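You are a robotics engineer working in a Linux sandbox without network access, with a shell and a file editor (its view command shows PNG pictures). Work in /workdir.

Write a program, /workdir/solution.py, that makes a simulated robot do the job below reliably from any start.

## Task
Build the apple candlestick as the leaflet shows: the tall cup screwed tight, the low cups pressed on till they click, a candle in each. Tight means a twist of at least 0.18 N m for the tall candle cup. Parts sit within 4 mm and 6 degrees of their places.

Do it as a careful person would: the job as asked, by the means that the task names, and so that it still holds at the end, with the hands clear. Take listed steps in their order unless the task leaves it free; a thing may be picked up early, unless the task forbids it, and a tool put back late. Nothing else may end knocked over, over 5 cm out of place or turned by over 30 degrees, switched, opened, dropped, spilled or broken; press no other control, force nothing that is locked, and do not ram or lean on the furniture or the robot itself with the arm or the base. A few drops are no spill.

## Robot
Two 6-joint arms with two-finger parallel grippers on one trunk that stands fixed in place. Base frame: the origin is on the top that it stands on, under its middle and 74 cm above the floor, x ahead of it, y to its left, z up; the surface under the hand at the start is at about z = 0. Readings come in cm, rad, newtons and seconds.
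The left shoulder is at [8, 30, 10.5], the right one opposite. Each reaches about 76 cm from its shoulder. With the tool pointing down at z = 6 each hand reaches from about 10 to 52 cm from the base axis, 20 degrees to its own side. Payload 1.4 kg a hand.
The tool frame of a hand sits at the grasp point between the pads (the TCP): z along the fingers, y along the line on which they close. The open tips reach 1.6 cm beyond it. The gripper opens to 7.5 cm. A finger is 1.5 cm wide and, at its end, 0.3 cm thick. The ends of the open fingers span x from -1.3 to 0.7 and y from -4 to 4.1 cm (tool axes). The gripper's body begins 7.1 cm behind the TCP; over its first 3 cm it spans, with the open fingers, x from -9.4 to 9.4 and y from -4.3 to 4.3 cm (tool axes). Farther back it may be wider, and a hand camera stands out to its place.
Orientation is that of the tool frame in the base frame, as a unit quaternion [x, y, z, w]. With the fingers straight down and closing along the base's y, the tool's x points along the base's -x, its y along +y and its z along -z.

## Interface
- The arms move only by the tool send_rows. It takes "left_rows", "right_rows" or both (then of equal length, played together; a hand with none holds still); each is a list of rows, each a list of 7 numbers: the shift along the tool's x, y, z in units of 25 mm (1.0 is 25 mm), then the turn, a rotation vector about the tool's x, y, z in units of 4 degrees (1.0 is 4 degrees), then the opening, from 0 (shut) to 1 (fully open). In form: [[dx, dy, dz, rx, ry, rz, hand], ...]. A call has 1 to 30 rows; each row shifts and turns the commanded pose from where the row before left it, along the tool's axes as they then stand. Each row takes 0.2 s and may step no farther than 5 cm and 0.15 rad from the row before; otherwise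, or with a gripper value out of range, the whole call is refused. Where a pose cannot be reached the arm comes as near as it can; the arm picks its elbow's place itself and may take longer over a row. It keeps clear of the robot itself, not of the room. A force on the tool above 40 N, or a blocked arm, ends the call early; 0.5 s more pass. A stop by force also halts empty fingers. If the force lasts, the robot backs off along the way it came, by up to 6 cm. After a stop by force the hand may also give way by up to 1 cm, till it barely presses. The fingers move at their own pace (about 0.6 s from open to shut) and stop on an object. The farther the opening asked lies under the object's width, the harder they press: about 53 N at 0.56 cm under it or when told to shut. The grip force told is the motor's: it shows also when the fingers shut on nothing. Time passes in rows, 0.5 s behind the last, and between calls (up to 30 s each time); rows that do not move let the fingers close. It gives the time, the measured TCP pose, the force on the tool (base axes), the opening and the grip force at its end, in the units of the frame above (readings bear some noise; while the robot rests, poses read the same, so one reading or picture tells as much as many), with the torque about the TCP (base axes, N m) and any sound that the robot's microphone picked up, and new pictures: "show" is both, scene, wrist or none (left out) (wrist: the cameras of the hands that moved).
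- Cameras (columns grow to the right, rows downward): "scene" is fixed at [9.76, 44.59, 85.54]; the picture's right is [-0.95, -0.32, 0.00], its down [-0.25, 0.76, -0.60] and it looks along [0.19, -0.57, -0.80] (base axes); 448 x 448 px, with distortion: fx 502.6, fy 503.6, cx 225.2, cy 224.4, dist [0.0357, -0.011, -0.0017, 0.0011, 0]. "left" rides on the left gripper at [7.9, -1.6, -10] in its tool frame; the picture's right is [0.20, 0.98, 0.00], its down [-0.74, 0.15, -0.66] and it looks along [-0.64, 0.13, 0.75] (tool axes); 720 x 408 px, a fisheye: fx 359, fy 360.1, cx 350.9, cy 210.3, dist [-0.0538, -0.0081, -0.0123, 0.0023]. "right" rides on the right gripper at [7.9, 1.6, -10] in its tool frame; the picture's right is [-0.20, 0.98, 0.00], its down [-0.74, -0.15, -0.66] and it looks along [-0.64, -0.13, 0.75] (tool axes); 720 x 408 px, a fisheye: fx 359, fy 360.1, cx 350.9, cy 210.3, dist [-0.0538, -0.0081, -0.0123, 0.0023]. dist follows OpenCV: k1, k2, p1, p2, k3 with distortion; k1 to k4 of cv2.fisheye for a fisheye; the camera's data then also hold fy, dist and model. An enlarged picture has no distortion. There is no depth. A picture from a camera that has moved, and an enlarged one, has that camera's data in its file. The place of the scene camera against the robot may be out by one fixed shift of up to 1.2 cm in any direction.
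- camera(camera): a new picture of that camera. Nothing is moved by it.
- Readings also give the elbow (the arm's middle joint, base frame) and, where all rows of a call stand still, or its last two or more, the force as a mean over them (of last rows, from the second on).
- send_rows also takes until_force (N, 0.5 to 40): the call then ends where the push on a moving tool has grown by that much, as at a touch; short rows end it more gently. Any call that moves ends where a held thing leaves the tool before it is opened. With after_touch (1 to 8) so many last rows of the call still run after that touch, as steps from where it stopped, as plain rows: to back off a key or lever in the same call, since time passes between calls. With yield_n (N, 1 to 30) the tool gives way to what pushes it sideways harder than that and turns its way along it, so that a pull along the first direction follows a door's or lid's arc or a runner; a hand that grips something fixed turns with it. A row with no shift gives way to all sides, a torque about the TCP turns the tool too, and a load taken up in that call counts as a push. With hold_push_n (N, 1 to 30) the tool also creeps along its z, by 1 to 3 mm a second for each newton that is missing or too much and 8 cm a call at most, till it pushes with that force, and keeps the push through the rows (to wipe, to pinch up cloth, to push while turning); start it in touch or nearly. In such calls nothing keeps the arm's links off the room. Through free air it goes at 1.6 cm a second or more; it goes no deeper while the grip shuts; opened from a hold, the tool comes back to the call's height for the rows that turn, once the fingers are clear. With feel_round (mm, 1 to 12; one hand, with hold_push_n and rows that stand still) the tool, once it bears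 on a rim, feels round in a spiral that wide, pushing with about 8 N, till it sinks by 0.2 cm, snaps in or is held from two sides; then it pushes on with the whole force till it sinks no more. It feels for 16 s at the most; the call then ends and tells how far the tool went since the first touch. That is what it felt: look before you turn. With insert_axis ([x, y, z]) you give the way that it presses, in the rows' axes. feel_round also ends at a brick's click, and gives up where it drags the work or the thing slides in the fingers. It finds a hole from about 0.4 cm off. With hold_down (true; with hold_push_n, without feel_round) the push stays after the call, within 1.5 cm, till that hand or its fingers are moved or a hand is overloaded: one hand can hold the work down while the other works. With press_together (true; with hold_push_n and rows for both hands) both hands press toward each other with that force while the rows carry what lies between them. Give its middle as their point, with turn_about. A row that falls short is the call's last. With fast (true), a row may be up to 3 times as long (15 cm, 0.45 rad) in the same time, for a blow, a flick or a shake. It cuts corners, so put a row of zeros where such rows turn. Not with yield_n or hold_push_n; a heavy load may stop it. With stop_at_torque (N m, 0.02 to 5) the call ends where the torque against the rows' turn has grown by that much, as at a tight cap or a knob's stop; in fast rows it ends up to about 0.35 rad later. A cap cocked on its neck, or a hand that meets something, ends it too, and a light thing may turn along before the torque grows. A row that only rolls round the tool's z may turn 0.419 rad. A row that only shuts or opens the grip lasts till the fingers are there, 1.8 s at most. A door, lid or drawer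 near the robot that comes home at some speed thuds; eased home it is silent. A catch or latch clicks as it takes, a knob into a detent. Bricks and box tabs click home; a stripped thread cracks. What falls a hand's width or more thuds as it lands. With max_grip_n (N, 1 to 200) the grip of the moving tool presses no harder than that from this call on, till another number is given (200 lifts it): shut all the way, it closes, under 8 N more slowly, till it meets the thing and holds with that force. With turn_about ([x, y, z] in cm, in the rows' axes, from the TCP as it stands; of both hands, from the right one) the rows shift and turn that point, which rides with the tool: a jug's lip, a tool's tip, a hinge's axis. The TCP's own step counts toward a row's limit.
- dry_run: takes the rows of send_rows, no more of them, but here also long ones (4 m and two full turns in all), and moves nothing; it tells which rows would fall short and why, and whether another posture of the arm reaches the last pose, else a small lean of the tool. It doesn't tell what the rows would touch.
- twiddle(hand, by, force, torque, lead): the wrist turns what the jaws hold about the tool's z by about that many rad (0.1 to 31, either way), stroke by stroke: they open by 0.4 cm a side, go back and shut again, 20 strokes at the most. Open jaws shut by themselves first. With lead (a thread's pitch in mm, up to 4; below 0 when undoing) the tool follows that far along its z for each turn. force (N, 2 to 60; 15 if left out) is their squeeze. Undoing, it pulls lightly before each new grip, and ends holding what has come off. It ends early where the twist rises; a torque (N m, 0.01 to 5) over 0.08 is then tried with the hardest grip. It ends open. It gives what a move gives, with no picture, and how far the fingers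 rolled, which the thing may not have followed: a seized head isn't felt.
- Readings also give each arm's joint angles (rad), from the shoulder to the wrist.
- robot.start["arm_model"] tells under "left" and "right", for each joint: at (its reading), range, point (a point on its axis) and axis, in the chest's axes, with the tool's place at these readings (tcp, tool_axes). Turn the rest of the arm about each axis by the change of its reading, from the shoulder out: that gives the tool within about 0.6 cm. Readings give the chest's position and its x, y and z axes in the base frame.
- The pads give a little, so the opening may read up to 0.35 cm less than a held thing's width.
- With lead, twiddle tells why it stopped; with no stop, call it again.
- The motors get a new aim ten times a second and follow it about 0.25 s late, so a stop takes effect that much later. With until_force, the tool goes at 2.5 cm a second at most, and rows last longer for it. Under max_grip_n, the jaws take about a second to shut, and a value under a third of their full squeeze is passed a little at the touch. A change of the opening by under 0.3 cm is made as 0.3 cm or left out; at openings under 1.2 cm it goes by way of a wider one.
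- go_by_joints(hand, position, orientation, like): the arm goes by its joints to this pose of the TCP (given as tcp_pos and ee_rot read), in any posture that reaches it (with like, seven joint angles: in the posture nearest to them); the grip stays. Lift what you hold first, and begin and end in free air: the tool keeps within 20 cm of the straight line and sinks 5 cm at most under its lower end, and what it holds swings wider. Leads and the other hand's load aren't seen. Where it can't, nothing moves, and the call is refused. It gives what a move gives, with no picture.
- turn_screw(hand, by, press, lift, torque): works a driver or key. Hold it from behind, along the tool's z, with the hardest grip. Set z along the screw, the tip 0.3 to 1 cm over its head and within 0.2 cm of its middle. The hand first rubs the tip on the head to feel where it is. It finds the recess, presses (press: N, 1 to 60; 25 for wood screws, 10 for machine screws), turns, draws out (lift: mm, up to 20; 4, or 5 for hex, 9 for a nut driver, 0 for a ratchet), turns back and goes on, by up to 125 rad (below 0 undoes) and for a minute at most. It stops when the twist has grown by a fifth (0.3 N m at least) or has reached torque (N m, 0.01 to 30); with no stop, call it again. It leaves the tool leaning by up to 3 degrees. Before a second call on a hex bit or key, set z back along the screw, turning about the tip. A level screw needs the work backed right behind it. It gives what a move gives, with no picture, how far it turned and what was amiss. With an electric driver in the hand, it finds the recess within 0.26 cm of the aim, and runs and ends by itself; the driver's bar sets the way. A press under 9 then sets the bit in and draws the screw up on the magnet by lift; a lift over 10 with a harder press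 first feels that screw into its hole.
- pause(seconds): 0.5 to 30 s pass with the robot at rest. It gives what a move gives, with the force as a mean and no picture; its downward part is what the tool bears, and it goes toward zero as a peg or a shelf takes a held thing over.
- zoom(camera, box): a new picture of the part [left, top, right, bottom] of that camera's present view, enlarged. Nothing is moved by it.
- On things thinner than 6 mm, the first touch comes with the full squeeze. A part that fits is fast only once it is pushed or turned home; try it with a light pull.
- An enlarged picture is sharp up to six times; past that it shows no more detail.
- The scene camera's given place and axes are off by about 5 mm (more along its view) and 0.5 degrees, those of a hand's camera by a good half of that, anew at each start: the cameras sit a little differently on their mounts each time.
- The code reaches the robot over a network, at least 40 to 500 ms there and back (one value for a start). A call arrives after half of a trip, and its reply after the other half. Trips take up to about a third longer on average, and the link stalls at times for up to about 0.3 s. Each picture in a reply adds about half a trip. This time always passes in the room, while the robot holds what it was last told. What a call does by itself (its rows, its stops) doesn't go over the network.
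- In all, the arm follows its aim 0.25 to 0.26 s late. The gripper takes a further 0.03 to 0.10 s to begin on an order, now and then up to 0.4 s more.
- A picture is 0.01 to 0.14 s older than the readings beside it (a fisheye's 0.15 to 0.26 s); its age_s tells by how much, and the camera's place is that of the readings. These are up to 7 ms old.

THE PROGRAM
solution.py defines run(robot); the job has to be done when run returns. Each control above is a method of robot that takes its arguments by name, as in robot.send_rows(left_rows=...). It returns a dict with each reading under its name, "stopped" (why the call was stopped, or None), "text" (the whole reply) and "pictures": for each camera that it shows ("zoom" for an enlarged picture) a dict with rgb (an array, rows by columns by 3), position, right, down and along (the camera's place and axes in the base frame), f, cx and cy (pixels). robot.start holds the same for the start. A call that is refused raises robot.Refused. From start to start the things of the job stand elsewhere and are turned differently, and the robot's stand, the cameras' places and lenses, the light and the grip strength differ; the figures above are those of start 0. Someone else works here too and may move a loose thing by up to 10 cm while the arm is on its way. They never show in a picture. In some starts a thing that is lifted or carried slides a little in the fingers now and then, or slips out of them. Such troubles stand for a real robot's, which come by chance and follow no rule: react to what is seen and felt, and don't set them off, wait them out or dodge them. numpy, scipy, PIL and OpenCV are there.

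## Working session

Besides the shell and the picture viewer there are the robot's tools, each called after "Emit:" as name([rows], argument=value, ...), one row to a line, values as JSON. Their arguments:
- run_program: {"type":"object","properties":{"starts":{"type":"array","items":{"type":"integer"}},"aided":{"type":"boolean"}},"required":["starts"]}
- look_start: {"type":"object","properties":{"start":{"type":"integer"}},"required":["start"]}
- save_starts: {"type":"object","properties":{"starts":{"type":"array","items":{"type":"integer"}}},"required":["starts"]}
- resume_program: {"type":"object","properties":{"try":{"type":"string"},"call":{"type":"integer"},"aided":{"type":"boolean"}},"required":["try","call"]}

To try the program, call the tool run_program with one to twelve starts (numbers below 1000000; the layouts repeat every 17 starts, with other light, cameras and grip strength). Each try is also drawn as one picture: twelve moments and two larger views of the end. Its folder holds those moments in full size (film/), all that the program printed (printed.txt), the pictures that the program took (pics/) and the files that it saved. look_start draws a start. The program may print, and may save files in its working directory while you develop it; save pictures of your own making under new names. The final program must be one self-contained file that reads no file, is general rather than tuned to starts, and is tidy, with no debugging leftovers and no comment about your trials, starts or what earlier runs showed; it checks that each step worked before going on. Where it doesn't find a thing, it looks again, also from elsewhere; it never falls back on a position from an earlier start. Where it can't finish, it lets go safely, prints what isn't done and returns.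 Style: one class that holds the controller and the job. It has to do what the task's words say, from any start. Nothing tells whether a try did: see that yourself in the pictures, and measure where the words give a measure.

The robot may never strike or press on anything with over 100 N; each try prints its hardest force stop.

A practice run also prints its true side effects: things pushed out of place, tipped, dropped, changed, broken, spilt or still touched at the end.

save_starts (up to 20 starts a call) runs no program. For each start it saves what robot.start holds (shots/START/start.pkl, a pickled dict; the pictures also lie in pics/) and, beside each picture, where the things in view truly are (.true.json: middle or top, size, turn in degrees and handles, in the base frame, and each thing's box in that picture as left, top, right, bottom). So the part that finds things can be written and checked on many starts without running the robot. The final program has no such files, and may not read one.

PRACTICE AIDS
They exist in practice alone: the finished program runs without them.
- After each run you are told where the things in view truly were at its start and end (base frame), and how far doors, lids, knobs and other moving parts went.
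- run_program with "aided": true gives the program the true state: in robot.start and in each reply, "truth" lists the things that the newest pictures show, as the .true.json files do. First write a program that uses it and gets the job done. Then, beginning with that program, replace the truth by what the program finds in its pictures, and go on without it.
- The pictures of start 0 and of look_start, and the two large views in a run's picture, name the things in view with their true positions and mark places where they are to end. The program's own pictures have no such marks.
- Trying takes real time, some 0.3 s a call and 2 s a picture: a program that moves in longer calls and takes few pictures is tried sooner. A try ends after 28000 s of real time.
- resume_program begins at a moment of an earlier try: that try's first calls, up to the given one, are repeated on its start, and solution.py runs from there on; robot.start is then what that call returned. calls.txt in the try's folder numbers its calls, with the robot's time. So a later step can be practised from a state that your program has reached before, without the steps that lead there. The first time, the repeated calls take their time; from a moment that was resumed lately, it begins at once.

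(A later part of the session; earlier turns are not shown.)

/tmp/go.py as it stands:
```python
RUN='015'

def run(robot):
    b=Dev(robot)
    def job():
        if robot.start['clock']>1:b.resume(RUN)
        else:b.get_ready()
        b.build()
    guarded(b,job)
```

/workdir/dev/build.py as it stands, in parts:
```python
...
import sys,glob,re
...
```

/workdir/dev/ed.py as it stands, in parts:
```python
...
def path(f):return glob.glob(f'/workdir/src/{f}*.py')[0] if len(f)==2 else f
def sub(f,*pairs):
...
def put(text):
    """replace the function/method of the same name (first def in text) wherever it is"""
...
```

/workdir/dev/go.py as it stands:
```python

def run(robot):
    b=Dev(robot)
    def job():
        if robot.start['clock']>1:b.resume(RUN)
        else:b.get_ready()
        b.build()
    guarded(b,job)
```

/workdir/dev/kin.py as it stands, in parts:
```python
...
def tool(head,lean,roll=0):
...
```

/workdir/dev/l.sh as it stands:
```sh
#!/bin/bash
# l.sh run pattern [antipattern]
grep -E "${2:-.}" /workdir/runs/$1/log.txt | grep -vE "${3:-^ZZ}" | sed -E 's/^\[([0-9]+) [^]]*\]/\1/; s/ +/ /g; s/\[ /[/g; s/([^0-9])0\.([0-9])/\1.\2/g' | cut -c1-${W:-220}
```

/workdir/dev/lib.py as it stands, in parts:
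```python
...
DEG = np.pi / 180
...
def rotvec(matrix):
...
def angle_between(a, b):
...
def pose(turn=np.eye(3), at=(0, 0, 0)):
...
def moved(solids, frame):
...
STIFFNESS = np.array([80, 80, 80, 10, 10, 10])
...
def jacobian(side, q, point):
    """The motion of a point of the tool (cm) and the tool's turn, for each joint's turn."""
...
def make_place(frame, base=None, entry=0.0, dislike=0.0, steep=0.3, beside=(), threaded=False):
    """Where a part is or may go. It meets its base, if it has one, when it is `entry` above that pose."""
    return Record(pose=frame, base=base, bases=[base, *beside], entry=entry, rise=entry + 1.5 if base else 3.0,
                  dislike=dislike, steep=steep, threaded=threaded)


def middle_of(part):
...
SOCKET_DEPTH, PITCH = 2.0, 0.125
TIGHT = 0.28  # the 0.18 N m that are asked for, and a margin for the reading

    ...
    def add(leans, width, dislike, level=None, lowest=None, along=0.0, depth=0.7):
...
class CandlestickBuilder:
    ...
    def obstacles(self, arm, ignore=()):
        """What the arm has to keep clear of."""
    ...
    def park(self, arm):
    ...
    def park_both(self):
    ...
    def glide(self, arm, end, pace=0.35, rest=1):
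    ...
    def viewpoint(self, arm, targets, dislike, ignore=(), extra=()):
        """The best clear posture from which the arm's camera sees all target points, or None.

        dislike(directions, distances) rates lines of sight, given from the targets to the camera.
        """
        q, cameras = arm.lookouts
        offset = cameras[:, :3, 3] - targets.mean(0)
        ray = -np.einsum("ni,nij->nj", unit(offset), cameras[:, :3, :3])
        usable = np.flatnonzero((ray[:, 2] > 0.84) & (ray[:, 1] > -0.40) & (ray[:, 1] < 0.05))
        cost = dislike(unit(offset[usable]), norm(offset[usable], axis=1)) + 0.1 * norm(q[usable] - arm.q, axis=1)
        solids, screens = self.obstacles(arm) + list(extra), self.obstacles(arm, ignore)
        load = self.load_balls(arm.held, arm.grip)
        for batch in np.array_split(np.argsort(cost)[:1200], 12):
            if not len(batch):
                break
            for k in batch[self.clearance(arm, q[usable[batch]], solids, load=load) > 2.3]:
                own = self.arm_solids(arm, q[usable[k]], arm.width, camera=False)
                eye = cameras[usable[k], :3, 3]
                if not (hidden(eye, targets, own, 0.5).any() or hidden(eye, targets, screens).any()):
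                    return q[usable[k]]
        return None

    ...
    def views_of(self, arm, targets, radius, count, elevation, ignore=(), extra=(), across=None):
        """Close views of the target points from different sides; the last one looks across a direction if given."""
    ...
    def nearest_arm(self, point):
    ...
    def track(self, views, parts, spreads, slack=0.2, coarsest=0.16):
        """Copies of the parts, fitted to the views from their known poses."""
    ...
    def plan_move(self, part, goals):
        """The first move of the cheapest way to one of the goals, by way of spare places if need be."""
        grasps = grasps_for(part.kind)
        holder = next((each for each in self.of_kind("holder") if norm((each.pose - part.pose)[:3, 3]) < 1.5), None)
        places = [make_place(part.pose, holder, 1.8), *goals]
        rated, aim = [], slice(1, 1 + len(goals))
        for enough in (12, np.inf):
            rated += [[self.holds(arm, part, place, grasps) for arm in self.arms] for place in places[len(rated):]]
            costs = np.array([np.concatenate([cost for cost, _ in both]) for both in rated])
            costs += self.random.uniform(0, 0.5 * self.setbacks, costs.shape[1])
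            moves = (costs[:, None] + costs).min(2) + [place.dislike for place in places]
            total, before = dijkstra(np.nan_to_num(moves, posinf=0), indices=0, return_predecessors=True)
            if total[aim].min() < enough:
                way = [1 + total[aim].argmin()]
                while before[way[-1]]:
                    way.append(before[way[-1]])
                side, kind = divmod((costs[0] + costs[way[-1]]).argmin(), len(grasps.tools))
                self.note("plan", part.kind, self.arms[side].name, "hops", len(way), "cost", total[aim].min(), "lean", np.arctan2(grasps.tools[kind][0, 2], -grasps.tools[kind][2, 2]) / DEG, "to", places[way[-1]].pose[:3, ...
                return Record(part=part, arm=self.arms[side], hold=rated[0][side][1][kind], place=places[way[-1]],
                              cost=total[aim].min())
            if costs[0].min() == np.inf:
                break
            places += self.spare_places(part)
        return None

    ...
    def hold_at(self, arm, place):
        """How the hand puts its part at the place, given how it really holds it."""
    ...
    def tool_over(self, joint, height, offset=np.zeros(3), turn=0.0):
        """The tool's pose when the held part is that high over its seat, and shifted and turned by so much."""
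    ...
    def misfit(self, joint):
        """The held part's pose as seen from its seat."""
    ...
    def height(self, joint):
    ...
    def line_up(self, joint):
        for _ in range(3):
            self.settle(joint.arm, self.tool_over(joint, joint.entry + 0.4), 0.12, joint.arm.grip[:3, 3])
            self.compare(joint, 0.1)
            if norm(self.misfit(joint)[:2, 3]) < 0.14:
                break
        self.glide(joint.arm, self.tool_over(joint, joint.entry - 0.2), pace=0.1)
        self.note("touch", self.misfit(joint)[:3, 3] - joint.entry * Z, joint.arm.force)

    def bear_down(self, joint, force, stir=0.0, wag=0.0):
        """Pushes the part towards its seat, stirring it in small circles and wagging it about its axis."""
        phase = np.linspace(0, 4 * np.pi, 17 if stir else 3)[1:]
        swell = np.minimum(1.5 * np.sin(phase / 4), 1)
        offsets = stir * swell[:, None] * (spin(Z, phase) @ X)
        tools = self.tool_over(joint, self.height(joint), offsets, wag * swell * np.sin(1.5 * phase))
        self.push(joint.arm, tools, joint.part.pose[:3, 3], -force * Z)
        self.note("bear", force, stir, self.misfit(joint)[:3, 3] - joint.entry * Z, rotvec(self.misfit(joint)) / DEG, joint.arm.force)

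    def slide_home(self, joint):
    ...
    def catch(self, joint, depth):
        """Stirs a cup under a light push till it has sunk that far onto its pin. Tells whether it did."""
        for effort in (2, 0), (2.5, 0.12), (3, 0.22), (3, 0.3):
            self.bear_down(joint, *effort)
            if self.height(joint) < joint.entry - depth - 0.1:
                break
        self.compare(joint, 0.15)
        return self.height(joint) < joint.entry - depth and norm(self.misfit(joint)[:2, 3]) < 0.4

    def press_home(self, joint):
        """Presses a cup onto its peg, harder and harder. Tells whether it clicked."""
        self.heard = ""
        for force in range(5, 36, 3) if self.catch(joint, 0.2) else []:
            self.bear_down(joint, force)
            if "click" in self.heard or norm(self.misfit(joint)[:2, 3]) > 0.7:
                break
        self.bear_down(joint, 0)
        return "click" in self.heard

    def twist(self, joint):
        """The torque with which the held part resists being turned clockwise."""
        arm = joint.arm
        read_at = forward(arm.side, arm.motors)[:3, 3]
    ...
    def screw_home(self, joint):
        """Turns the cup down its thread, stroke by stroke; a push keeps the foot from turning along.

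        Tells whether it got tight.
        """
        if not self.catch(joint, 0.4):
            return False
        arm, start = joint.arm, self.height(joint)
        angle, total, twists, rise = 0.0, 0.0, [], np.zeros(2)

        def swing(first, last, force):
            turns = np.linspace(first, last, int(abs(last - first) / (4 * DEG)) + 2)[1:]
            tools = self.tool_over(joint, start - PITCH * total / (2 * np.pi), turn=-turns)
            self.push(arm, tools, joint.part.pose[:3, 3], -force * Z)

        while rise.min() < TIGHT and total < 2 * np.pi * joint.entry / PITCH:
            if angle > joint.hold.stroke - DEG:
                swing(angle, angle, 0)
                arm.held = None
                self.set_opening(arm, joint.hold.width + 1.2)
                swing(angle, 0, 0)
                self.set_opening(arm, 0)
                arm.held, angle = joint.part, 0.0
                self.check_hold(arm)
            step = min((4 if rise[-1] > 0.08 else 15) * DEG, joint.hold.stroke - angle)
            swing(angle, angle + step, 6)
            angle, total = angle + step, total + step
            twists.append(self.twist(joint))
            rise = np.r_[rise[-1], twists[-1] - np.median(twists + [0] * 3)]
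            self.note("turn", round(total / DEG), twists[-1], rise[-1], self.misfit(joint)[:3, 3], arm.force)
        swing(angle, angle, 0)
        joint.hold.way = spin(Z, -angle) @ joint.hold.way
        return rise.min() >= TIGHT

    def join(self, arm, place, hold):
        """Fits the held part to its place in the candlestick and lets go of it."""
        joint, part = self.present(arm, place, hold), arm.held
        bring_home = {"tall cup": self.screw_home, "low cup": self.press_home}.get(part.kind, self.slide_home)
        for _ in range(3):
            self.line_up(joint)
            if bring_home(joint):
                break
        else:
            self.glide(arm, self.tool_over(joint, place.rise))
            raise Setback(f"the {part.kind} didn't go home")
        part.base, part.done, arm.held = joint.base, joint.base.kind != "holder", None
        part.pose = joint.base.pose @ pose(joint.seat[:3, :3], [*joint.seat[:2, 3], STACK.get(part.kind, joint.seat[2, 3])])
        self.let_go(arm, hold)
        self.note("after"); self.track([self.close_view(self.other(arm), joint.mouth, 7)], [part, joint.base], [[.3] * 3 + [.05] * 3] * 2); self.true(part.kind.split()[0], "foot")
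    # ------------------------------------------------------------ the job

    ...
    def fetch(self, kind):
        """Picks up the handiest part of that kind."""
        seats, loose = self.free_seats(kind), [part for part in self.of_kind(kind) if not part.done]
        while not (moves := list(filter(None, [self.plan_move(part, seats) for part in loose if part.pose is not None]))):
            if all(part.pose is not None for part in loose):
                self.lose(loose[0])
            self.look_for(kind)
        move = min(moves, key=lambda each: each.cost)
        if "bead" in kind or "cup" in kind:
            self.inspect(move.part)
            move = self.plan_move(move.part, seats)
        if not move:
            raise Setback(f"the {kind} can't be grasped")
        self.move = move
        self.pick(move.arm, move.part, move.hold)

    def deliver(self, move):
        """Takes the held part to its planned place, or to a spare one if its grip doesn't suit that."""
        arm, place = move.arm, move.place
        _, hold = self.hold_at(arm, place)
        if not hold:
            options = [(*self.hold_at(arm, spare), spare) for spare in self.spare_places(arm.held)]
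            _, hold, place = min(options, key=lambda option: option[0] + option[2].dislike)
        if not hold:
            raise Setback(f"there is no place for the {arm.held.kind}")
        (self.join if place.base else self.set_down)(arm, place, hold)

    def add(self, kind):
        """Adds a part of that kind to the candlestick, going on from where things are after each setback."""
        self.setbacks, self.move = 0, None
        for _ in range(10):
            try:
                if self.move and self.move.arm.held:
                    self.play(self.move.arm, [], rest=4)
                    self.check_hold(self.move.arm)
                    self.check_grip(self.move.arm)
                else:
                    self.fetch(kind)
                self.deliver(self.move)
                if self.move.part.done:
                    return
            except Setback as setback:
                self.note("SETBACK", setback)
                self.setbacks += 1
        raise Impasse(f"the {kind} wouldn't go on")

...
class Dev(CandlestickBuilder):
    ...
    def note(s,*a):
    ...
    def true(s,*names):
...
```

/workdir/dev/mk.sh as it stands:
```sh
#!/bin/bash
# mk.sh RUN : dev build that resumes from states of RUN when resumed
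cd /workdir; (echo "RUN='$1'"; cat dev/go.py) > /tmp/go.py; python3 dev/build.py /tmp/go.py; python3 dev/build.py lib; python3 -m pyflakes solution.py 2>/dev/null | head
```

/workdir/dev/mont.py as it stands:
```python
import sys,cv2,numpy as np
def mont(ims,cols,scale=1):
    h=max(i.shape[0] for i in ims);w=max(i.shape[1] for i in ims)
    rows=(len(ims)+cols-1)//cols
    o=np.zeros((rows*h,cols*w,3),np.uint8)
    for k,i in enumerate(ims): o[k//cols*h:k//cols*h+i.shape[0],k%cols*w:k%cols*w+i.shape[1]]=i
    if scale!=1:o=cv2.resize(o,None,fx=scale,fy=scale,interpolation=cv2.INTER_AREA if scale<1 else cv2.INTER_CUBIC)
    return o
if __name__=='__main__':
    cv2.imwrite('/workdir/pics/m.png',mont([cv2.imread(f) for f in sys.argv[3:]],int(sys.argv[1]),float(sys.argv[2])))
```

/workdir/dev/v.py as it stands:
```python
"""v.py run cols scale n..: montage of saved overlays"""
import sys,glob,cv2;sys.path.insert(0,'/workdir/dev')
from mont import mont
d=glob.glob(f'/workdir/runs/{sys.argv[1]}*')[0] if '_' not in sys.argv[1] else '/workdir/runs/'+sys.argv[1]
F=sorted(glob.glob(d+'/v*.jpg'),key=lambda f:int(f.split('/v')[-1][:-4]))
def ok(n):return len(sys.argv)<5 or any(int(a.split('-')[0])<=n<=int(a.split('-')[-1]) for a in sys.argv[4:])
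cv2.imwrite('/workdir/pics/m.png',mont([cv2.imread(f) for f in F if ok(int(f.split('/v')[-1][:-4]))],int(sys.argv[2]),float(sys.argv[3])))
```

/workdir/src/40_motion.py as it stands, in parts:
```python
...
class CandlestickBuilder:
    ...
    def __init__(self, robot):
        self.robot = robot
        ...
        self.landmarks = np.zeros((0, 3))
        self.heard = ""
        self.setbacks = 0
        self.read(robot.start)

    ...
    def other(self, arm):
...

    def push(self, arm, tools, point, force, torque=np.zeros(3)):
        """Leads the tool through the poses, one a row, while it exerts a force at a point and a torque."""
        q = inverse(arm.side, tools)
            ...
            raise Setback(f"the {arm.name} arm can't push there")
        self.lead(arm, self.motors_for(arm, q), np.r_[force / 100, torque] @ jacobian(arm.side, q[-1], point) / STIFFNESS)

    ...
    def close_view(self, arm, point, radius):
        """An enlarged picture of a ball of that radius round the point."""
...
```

```bash
cd /workdir; cat > /tmp/e.py <<'EOF'
import sys;sys.path.insert(0,'dev')
from ed import *
put('''
    def press_home(self, joint):
        """Presses a cup onto its peg, harder and harder. Tells whether it clicked."""
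        for force in range(5, 36, 3) if self.catch(joint, 0.35) else []:
            self.bear_down(joint, force)
            if self.clicked() or norm(self.misfit(joint)[:2, 3]) > 0.7:
                break
        self.bear_down(joint, 0)
        return self.clicked()

    def clicked(self):
        return "snap" in self.heard or "click" in self.heard
''')
sub('75','''        for _ in range(3):
            self.line_up(joint)''','''        self.heard = ""
        for _ in range(3):
            self.line_up(joint)''','''        self.glide(joint.arm, self.tool_over(joint, joint.entry - 0.2), pace=0.1)
        self.note("touch", self.misfit(joint)[:3, 3] - joint.entry * Z, joint.arm.force)
''','''        for depth in (0.2, 0.5):
            if self.height(joint) > joint.entry - 0.1:
                self.glide(joint.arm, self.tool_over(joint, joint.entry - depth), pace=0.1)
                self.note("touch", self.misfit(joint)[:3, 3] - joint.entry * Z, joint.arm.force)
''','[], np.zeros(2)','[], np.zeros(3)','np.r_[rise[-1], twists','np.r_[rise[1:], twists','(4 if rise[-1] > 0.08 else 15)','(3 if rise.max() > 0.1 else 15)','-force * Z)\n\n        while','-force * Z, rest=3)\n\n        while','angle + step, 6)','angle + step, 5)')
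sub('40','def push(self, arm, tools, point, force, torque=np.zeros(3)):','def push(self, arm, tools, point, force, rest=1):',' at a point and a torque.',' at a point.','np.r_[force / 100, torque] @ jacobian(arm.side, q[-1], point) / STIFFNESS)','force / 100 @ jacobian(arm.side, q[-1], point)[:3] / STIFFNESS, rest)')
sub('20','TIGHT = 0.28','TIGHT = 0.26')
sub('65','''                self.note("plan", part.kind, self.arms[side].name, "hops", len(way), "cost", total[aim].min(), "lean", np.arctan2(grasps.tools[kind][0, 2], -grasps.tools[kind][2, 2]) / DEG, "to", places[way[-1]].pose[:3, 3])
''','')
sub('80','''        self.move = move
''','''        self.move = move
        self.note("plan", kind, move.arm.name, "cost", move.cost, "from", middle_of(move.part), "lean", angle_between(move.hold.tool[:3, 2], -move.part.pose[:3, 2]) / DEG, "to", move.place.pose[:3, 3])
''')
EOF
python3 /tmp/e.py; dev/mk.sh 019
```

```text
(no output)
```

Emit:
resume_program(try="019_start8", call=440, aided=true)

```text
start 8: the program ran to its end; ended at 2232 s after 526 calls; force stops 0; side effects: stake cup3 is still touched; picture: runs/020_start8/film.png
truly, at the start (base frame, cm): candlestick foot middle [38.0, -3.0, 9.1], turned -90.0 degrees; red apple bead middle [25.0, 19.5, 3.5], turned -115.0 degrees; long candle arm middle [44.5, 17.0, 2.5], turned -90.0 degrees; yellow apple bead middle [28.5, 12.0, 3.5], turned -90.0 degrees; short candle arm middle [37.5, 17.0, 2.5], turned -90.0 degrees; short candle middle [38.5, -17.0, 6.2], turned -90.0 degrees; short candle middle [38.5, -22.5, 6.2], turned -90.0 degrees; short candle middle [38.5, -27.9, 6.2], turned -90.0 degrees; short candle middle [44.5, -19.7, 6.2], turned -90.0 degrees; short candle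 middle [44.5, -25.2, 6.2], turned -90.0 degrees; tall candle cup middle [25.0, -5.6, 2.9], turned -38.0 degrees; low candle cup middle [33.0, -14.5, 2.9], turned -90.0 degrees; low candle cup middle [33.0, -21.5, 2.9], turned -90.0 degrees; low candle cup middle [27.2, 4.8, 2.9], turned -150.0 degrees; low candle cup middle [20.9, -23.2, 1.7], turned 9.0 degrees; candlestick work board middle [36.0, -3.0, 1.5], turned -90.0 degrees
truly, at the end (base frame, cm): candlestick foot middle [37.8, -3.1, 9.1], turned -93.0 degrees; red apple bead middle [37.7, -3.0, 5.7], turned -1.0 degrees; long candle arm middle [37.8, -3.1, 9.2], turned -93.0 degrees; yellow apple bead middle [37.7, -3.1, 11.9], turned -104.0 degrees; short candle arm middle [37.8, -3.1, 15.4], turned -3.0 degrees; short candle middle [38.5, -17.0, 6.2], turned -90.0 degrees; short candle middle [38.5, -22.5, 6.2], turned -90.0 degrees; short candle middle [38.5, -28.0, 6.2], turned -90.0 degrees; short candle middle [44.5, -19.7, 6.2], turned -90.0 degrees; short candle middle [44.5, -25.2, 6.2], turned -90.0 degrees; tall candle cup middle [37.8, -3.1, 18.3], turned -116.0 degrees; low candle cup middle [33.0, -14.5, 2.9], turned -90.0 degrees; low candle cup middle [33.0, -21.5, 2.9], turned -90.0 degrees; low candle cup middle [44.4, -3.2, 20.0], turned -109.0 degrees; low candle cup middle [20.9, -23.2, 1.7], turned 9.0 degrees; candlestick work board middle [36.0, -3.0, 1.5], turned -90.0 degrees
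Traceback (most recent call last):
  File "solution.py", line 1773, in guarded
    try:f()
        ~^^
  File "solution.py", line 1785, in job
    b.build()
    ~~~~~~~^^
  File "solution.py", line 1691, in build
    self.add(kind)
    ~~~~~~~~^^^^^^
  File "solution.py", line 1685, in add
    raise Impasse(f"the {kind} wouldn't go on")
<run_path>.Impasse: the low cup wouldn't go on
```

```bash
cd /workdir && W=170 dev/l.sh 020_start8 "seen|touch|bear|SETB|TEXT" | head -30; dev/l.sh 020_start8 SETB | cut -d' ' -f2- | sort | uniq -c;  python3 dev/v.py 020_start8 4 0.45 458-480
```

```text
466 seen [-.1 -.23 1.1 ] [-.94 -.4 3.99]
470 seen [.05 -.11 .46] [-.26 .15 -.31]
471 touch [-.06 -.09 -.73] [-.2 .5 1.3]
472 bear 2 0 [-.05 -.09 -.76] [-.07 .48 -.28] [1.2 .9 4.7]
474 seen [-.09 -.09 -.72] [.17 .65 -.08]
475 bear 5 .00 [-.09 -.11 -.8 ] [.1 .36 -0. ] [-.1 .3 5.8]
476 bear 8 .00 [-.06 -.16 -.88] [-.05 .16 .12] [0. -.7 7.5]
477 bear 11 .00 [.02 -.17 -.94] [.04 -.1 .15] [0. .3 12.2]
478 TEXT right hand out of reach, approached as far as the arm can: row 1 (row 1: the arm would meet the other arm; short by .5 cm and .017 rad)
478 SETBACK the right arm stopped short: out of reach
489 seen [.29 .13 1.25] [-.68 -.55 .2 ]
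493 seen [-.09 -.14 .37] [-.27 -.24 .26]
499 seen [-.02 -.02 .57] [-.28 .03 .21]
500 touch [-.07 -.16 -.14] [.2 -.3 2.1]
501 bear 2 0 [-.04 0. -.15] [-.26 .16 -0. ] [.7 1.4 3.2]
502 bear 2.50 .12 [-.04 -.01 -.19] [-.13 -.16 -.12] [-1.5 -.9 1.1]
503 bear 3 .22 [-.05 -.19 -.2 ] [-.05 .15 .05] [-2.2 -1.5 1. ]
504 bear 3 .30 [-.01 -.13 -.21] [-.05 -.21 .45] [-.7 -1.4 2.1]
506 seen [-.08 -.11 -.11] [.01 -.5 .45]
507 bear 0 .00 [-.15 .1 -.01] [.09 .31 -.1 ] [1.1 .7 1.7]
510 seen [.02 -.05 .32] [.03 -.45 -.05]
511 touch [.04 .04 -.03] [-.1 1. .8]
512 touch [-.06 .06 -.01] [1.1 1.6 2.2]
513 bear 2 0 [-.06 .03 -.03] [-.02 -.01 -.05] [.4 .1 1.6]
514 bear 2.50 .12 [-.07 -.02 -.06] [-.1 -.13 .07] [-.9 -.6 1.4]
515 bear 3 .22 [-.08 -.12 -.09] [-.1 .1 .25] [-.3 -1.3 2.5]
516 bear 3 .30 [-.04 -.11 -.09] [.32 -.24 .04] [-.1 -1.3 1.4]
518 seen [-.1 -.05 -.11] [.33 -.33 .27]
519 bear 0 .00 [-.12 .08 -.03] [.22 .17 .06] [1. 1.1 1.7]
522 seen [-.01 -.08 .44] [-.08 -.23 .09]
      9 SETBACK the low cup didn't go home
      1 SETBACK the right arm stopped short: out of reach
```

View /workdir/pics/m.png

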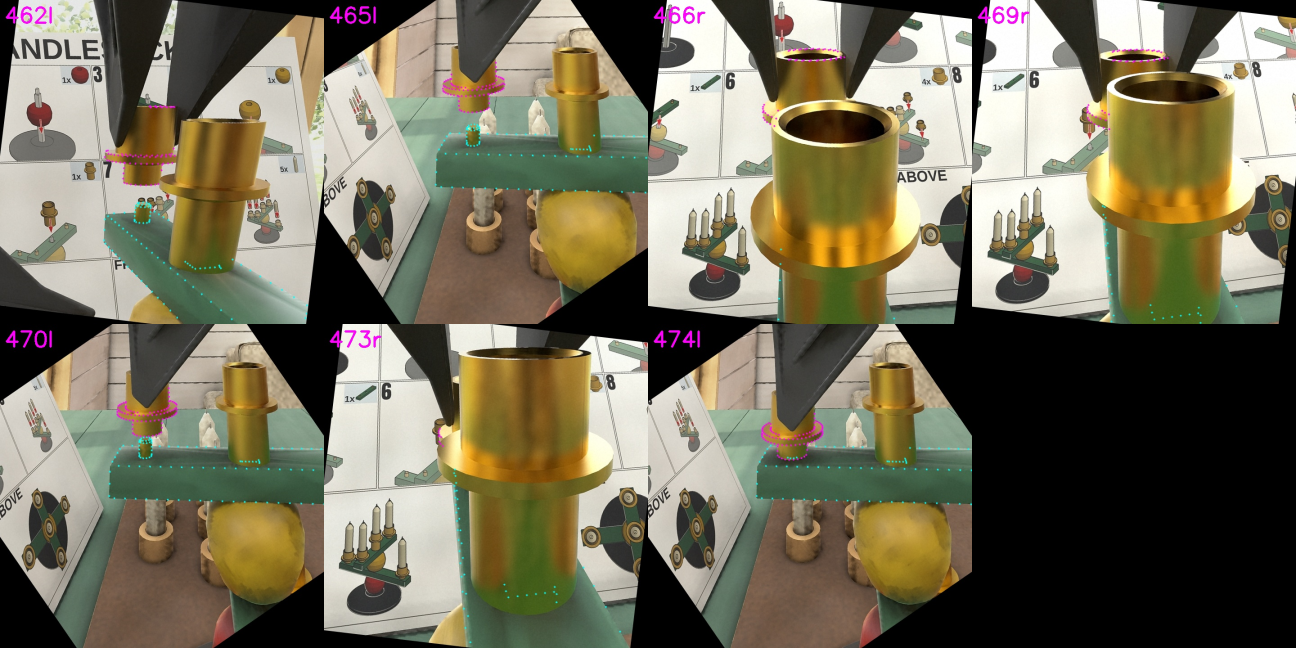

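```bash
cd /workdir && W=250 dev/l.sh 020_start8 "track" | awk '$1>478 && $1<510';  python3 dev/v.py 020_start8 4 0.45 479-489 498-506
```

```text
481 track (low cup [.2] [14] [.01 -0. .03] [-.29 -.06 -.26])
489 track (low cup [.69 .72 .65] [60 94 90] [.08 -0. -.05] [.28 .16 .7 ]) (short bar [0. .33 .47] [0 116 112] [0. .16 0. ] [-.03 -.31 .77])
493 track (low cup [.65 .71] [66 91] [-.03 -0. 0. ] [.03 -.07 .01]) (short bar [.61 .48] [10 111] [.04 -.07 .04] [-.01 -.01 -.21])
499 track (low cup [.7 .69] [64 89] [-0. .01 .01] [.27 -.04 .06]) (short bar [0. .5] [0 113] [.03 .01 -.01] [-.01 -0. -.05])
506 track (low cup [.63 .77] [44 98] [0. 0. .01] [-.26 .15 .18]) (short bar [.41 .46] [22 92] [-.07 -.06 -.09] [-0. -0. .18])
```

View /workdir/pics/m.png

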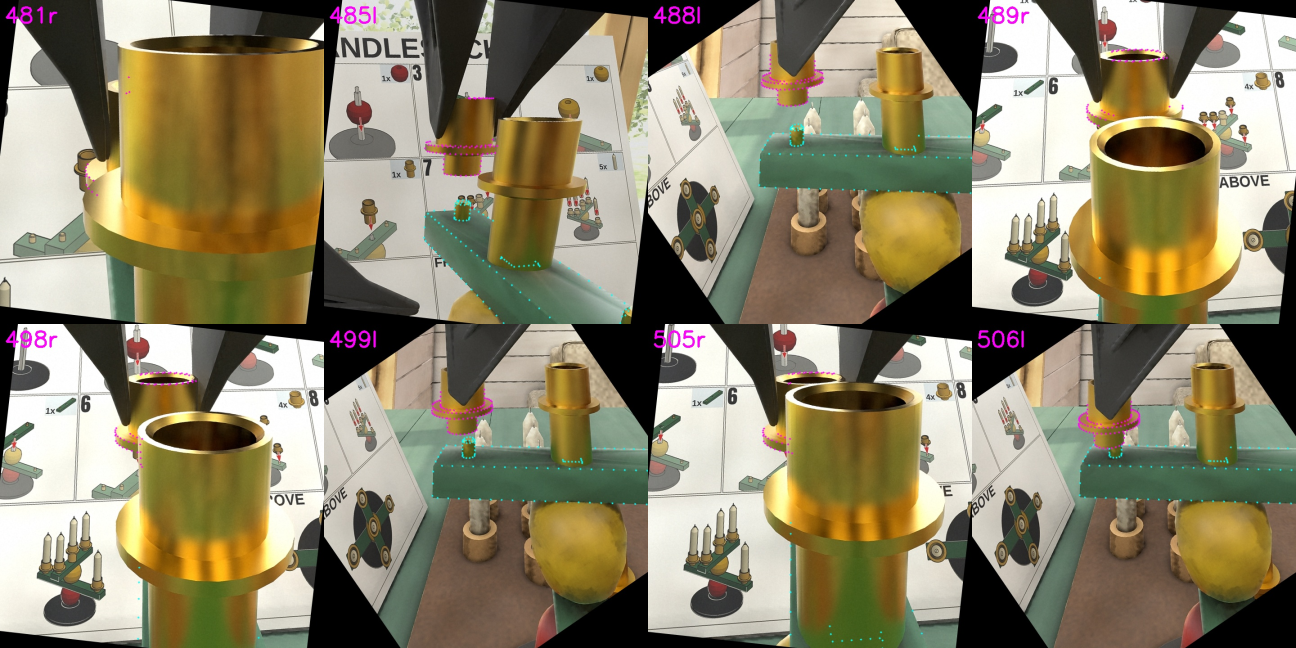

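```bash
cd /workdir && cat > /tmp/e.py <<'EOF'
import sys;sys.path.insert(0,'dev')
from ed import *
sub('20','dislike=dislike, steep=steep, threaded=threaded)','seat=inv(base.pose) @ frame if base else None, dislike=dislike, steep=steep, threaded=threaded)')
sub('80','''        _, hold = self.hold_at(arm, place)
''','''        if place.base:
            place.pose = place.base.pose @ place.seat
        _, hold = self.hold_at(arm, place)
''','''                if self.move.part.done:
                    return''','''                if self.move.part.done:
                    return self.confirm(self.move.part)''','''                self.add(kind)
                self.park_both()
''','''                self.add(kind)
        self.park_both()
''')
sub('75','''        return self.height(joint) < joint.entry - depth and norm(self.misfit(joint)[:2, 3]) < 0.4
''','''        caught = self.height(joint) < joint.entry - depth and norm(self.misfit(joint)[:2, 3]) < 0.4
        if caught:
            self.park(self.other(joint.arm))
        return caught
''','''        self.note("after"); self.track([self.close_view(self.other(arm), joint.mouth, 7)], [part, joint.base], [[.3] * 3 + [.05] * 3] * 2); self.true(part.kind.split()[0], "foot")
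''','''
    def confirm(self, part):
        """Looks whether the part sits in its place."""
        middle = middle_of(part)
        arm = self.nearest_arm(middle - self.foot.pose[:3, 3])
        self.park(self.other(arm))
        views = self.views_of(arm, middle[None], 8, 2, 15 * DEG, [part, self.foot])
        seen, below = self.track(views, [part, part.base], [[0.4, 0.4, 0.6, 0.06, 0.06, 0.1], [0.3] * 3 + [0.02, 0.02, 0.1]])
        misfit = inv(below.pose @ inv(part.base.pose) @ part.pose) @ seen.pose
        self.note("confirm", part.kind, seen.score, below.score, misfit[:3, 3], rotvec(misfit) / DEG)
''')
sub('60','''        solids, screens = self.obstacles(arm) + list(extra), self''','''        solids, screens = self.obstacles(arm) + [*extra, *moved(extra, pose(at=-3 * Z))], self''')
EOF
python3 /tmp/e.py; dev/mk.sh 019
```

```text
(no output)
```

Emit:
resume_program(try="019_start8", call=440)

```text
start 8: the program ran to its end; ended at 2344 s after 455 calls; force stops 0; side effects: none; picture: runs/021_start8/film.png
truly, at the start (base frame, cm): candlestick foot middle [38.0, -3.0, 9.1], turned -90.0 degrees; red apple bead middle [25.0, 19.5, 3.5], turned -115.0 degrees; long candle arm middle [44.5, 17.0, 2.5], turned -90.0 degrees; yellow apple bead middle [28.5, 12.0, 3.5], turned -90.0 degrees; short candle arm middle [37.5, 17.0, 2.5], turned -90.0 degrees; short candle middle [38.5, -17.0, 6.2], turned -90.0 degrees; short candle middle [38.5, -22.5, 6.2], turned -90.0 degrees; short candle middle [38.5, -27.9, 6.2], turned -90.0 degrees; short candle middle [44.5, -19.7, 6.2], turned -90.0 degrees; short candle middle [44.5, -25.2, 6.2], turned -90.0 degrees; tall candle cup middle [25.0, -5.6, 2.9], turned -38.0 degrees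; low candle cup middle [33.0, -14.5, 2.9], turned -90.0 degrees; low candle cup middle [33.0, -21.5, 2.9], turned -90.0 degrees; low candle cup middle [27.2, 4.8, 2.9], turned -150.0 degrees; low candle cup middle [20.9, -23.2, 1.7], turned 9.0 degrees; candlestick work board middle [36.0, -3.0, 1.5], turned -90.0 degrees
truly, at the end (base frame, cm): candlestick foot middle [37.8, -3.1, 9.1], turned -93.0 degrees; red apple bead middle [37.6, -3.1, 5.7], turned -1.0 degrees; long candle arm middle [37.7, -3.1, 9.2], turned -93.0 degrees; yellow apple bead middle [37.7, -3.1, 11.9], turned -104.0 degrees; short candle arm middle [37.7, -3.1, 15.4], turned -3.0 degrees; short candle middle [37.3, -11.8, 16.0], turned -141.0 degrees; short candle middle [43.9, -3.5, 22.2], turned -114.0 degrees; short candle middle [37.7, -3.1, 23.9], turned -99.0 degrees; short candle middle [31.5, -2.8, 22.2], turned -87.0 degrees; tall candle cup middle [37.8, -3.1, 18.3], turned -117.0 degrees; low candle cup middle [31.5, -2.8, 17.5], turned -75.0 degrees; low candle cup middle [37.3, -11.9, 11.3], turned -77.0 degrees; low candle cup middle [43.9, -3.5, 17.5], turned 174.0 degrees
```

```bash
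cd /workdir; dev/l.sh 021_start8 "plan|SETB|TEXT|confirm"; dev/l.sh 021_start8 "seen|touch|bear|slid|plan|gripped" | tail -30; ls runs/021_start8/film
```

```text
446 plan low cup right cost 2.73 from [27.03 5.22 2.54] lean 40.00 to [44.52 -2.69 15.22]
484 TEXT heard: snap
493 confirm low cup .64 .50 [.01 -.07 .03] [.09 -.19 -1.29]
499 plan low cup right cost 2.15 from [33.68 -21.31 2.71] lean 30.00 to [38.46 -11.68 9.17]
539 TEXT heard: snap
549 confirm low cup .65 .62 [-.03 -.01 .03] [-.52 .06 2.07]
554 plan low cup left cost 2.23 from [21.59 -23.24 1.72] lean 35.00 to [38.2 6.08 9.11]
592 TEXT heard: snap
602 confirm low cup .69 .57 [-.02 -.01 .03] [.39 -.23 1.42]
609 plan low cup right cost 2.70 from [33.45 -14.31 2.61] lean 40.00 to [31.89 -2.49 15.34]
646 TEXT heard: snap
656 confirm low cup .62 .45 [.01 -0. .05] [.23 .64 -1.08]
656 plan candle right cost 1.38 from [39.34 -27.75 5.83] lean 54.00 to [44.26 -2.88 16.65]
703 confirm candle .58 .65 [-.03 -.03 .06] [0. .15 -.82]
703 plan candle right cost 1.38 from [45.04 -24.51 5.74] lean 54.00 to [38.39 -2.85 18.44]
706 SETBACK the candle isn't where it was
706 plan candle right cost 1.69 from [45.18 -19.27 5.68] lean 48.00 to [38.39 -2.85 18.44]
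743 confirm candle .64 .69 [-.02 -.02 .1 ] [-.04 -.04 -.87]
743 plan candle right cost 1.32 from [39.18 -22.2 5.84] lean 54.00 to [38.26 6.32 10.46]
792 confirm candle .72 .69 [.02 .04 .06] [-.07 -.07 -1.3 ]
792 plan candle right cost 1.35 from [39.1 -16.7 5.85] lean 48.00 to [37.85 -11.28 10.37]
841 confirm candle .75 .73 [-.06 .02 .06] [.21 .12 -.47]
853 plan candle right cost 1.35 from [45.28 -24.88 5.56] lean 48.00 to [31.86 -2.51 16.86]
894 confirm candle .72 .72 [.04 -.01 .05] [.13 -.22 -2.04]
765 seen [-.1 .01 .74] [.87 -.05 -3.67]
771 seen [-.23 -.01 .09] [-.57 .19 -.42]
775 seen [-.02 -.05 .51] [-.51 .14 -.49]
776 touch [.02 .11 -.09] [0. .1 .4]
777 touch [.01 .12 -.11] [-.9 .2 2.6]
778 bear 2 0 [-.03 -.1 -.63] [-.4 .24 -.29] [1.7 2. .4]
779 bear 2 0 [-.07 -.08 -1.05] [-.4 .24 -.29] [1.2 1.4 .7]
780 bear 2 0 [-.09 -.06 -1.39] [-.5 .13 -.24] [.4 .7 1.3]
781 bear 2 0 [-.08 -.09 -1.8 ] [-.5 .13 -.24] [1.3 1.5 1.5]
782 bear 0 .00 [-.01 .04 -1.84] [.07 .21 -.41] [0. 1. 1.3]
792 plan candle right cost 1.35 from [39.1 -16.7 5.85] lean 48.00 to [37.85 -11.28 10.37]
801 gripped 1.89 2.00
812 seen [-.25 -.09 1. ] [-1.25 -.04 6.58]
818 seen [-.22 -.17 .33] [-.55 0. -.43]
824 seen [.05 -.1 .45] [-1. -.12 -.63]
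825 touch [.05 -.04 -.18] [.1 1. .2]
826 bear 2 0 [-.04 -.14 -.87] [-.57 -.02 -.34] [2.1 2.7 1.6]
827 bear 2 0 [-.04 -.13 -1.61] [-.72 -.01 -.34] [2. 1.3 1.2]
828 slid [.01 .06 .31] [1.5 -.2 0. ]
829 bear 3 .12 [-.04 -.12 -1.88] [-.02 -.3 -.37] [-.2 -.8 2.3]
830 bear 0 .00 [-.06 .03 -1.8 ] [.25 -.06 -.39] [-.4 .3 -.4]
853 plan candle right cost 1.35 from [45.28 -24.88 5.56] lean 48.00 to [31.86 -2.51 16.86]
862 gripped 1.91 2.00
873 seen [-.16 .09 .98] [-.76 .96 -1.09]
877 seen [-.23 .13 .31] [-.48 .58 -.64]
883 seen [.07 .08 .63] [.04 .22 -.25]
884 touch [.01 -.02 -.41] [0. .4 .9]
885 bear 2 0 [-.09 .01 -1.37] [-.73 .71 -.07] [.6 .5 .2]
886 bear 2 0 [-.07 .02 -1.84] [-.46 .55 -.24] [1.2 1.4 3.4]
887 bear 0 .00 [-.09 .09 -1.82] [.23 .02 -.21] [.2 .5 2.1]
00_1122s.png
01_1183s.png
02_1312s.png
03_1382s.png
04_1457s.png
05_1620s.png
06_1708s.png
07_1895s.png
08_1996s.png
09_2104s.png
10_2337s.png
11_2344s.png
```

View /workdir/runs/021_start8/film.png

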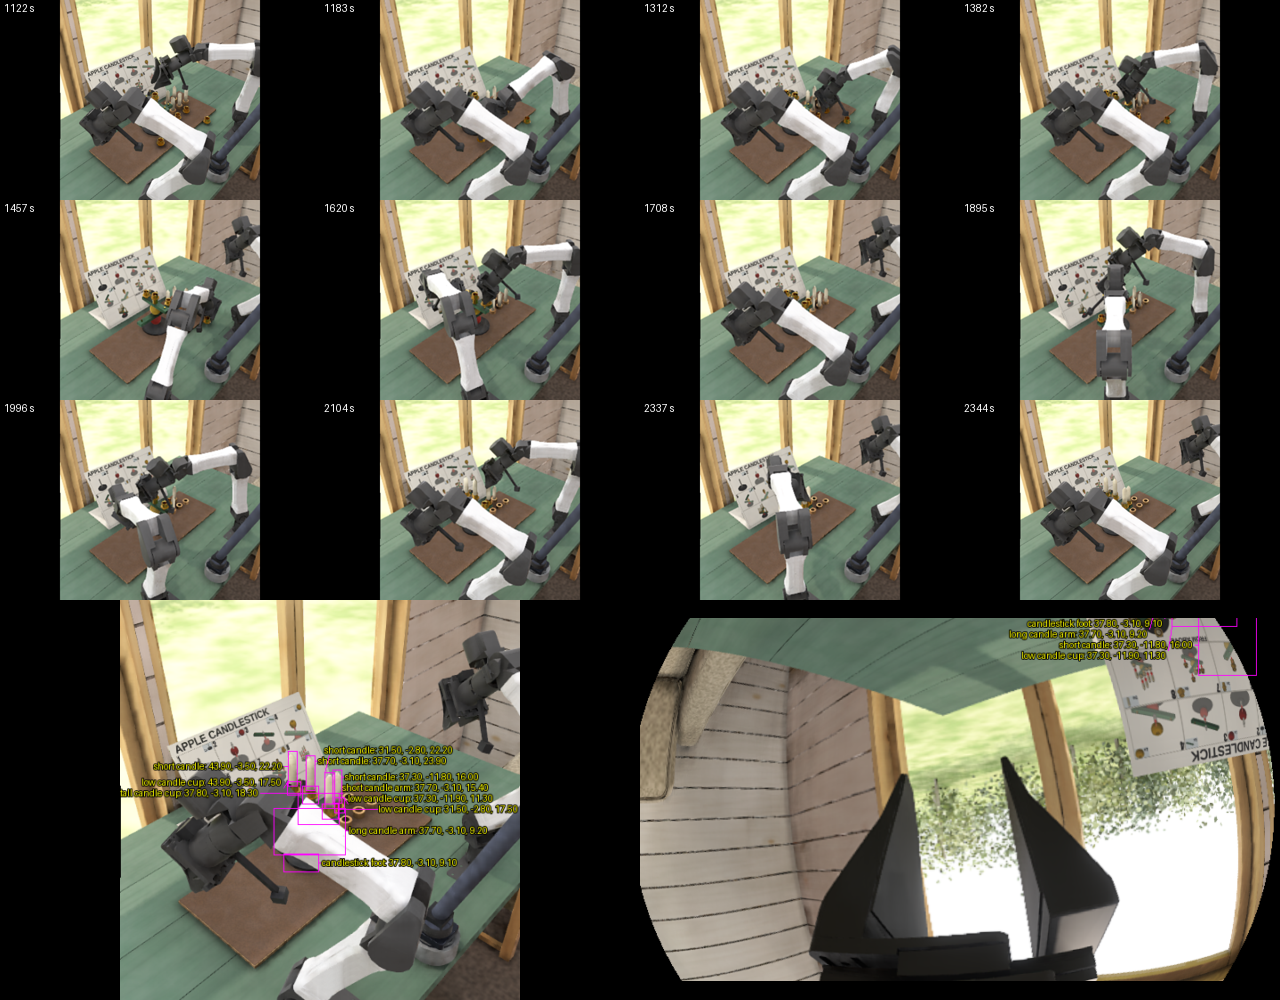

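```bash
cd /workdir && dev/l.sh 021_start8 "^.706" && python3 dev/ed.py calibrate | head -30 && python3 dev/v.py 021_start8 3 0.5 659-661 706 709
```

```text
706 track (candle [.24] [71] [.19 -.19 .08] [-1.82 -1.19 .05])
706 SETBACK the candle isn't where it was
706 plan candle right cost 1.69 from [45.18 -19.27 5.68] lean 48.00 to [38.39 -2.85 18.44]
    def calibrate(self, views):
        """Bundle adjustment of both arms' errors. Tells whether the views were enough for it."""
        sightings = self.landmark_tracks(views)
        if len(sightings) < 300:
            return False
        seen_in, mark, rays = (np.array(column) for column in zip(*sightings))
        first = np.unique(mark, return_index=True)[1]
        marks = np.c_[rays[first], np.full(len(first), 0.02)]
        homes = np.array([view.pose for view in views])[seen_in[first]]
        home, count = homes[mark], len(ERROR_MEAN)
        unknowns = np.zeros(2 * count + 6 * len(views))

        def summed(index, values, size):
            out = np.zeros((size,) + values.shape[1:])
            np.add.at(out, index, values)
            return out

        for step in range(32):
            scale = max(0.0015, 0.1 * 0.78 ** step)
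            poses, chain = self.camera_model(views, unknowns)
            back = poses[seen_in, :3, :3].transpose(0, 2, 1)
            basis = back @ np.stack([home[:, :3, 0], home[:, :3, 1], home[:, :3, 3] - poses[seen_in, :3, 3]], 2)
            point = (basis @ marks[mark, :, None] + back @ home[:, :3, 2:3])[..., 0]
            point[:, 2] = np.maximum(point[:, 2], 0.05)
            miss = point[:, :2] / point[:, 2:] - rays
            weight = (1 + (miss ** 2).sum(1) / scale ** 2) ** (-0.5 if step < 20 else -1) / scale
            lens = projection_slope(point) * weight[:, None, None]
            by_mark = lens @ basis
            by_view = lens @ np.concatenate([skew(point), -back * marks[mark, 2, None, None]], 2)
            pull = (miss * weight[:, None])[:, :, None]
```

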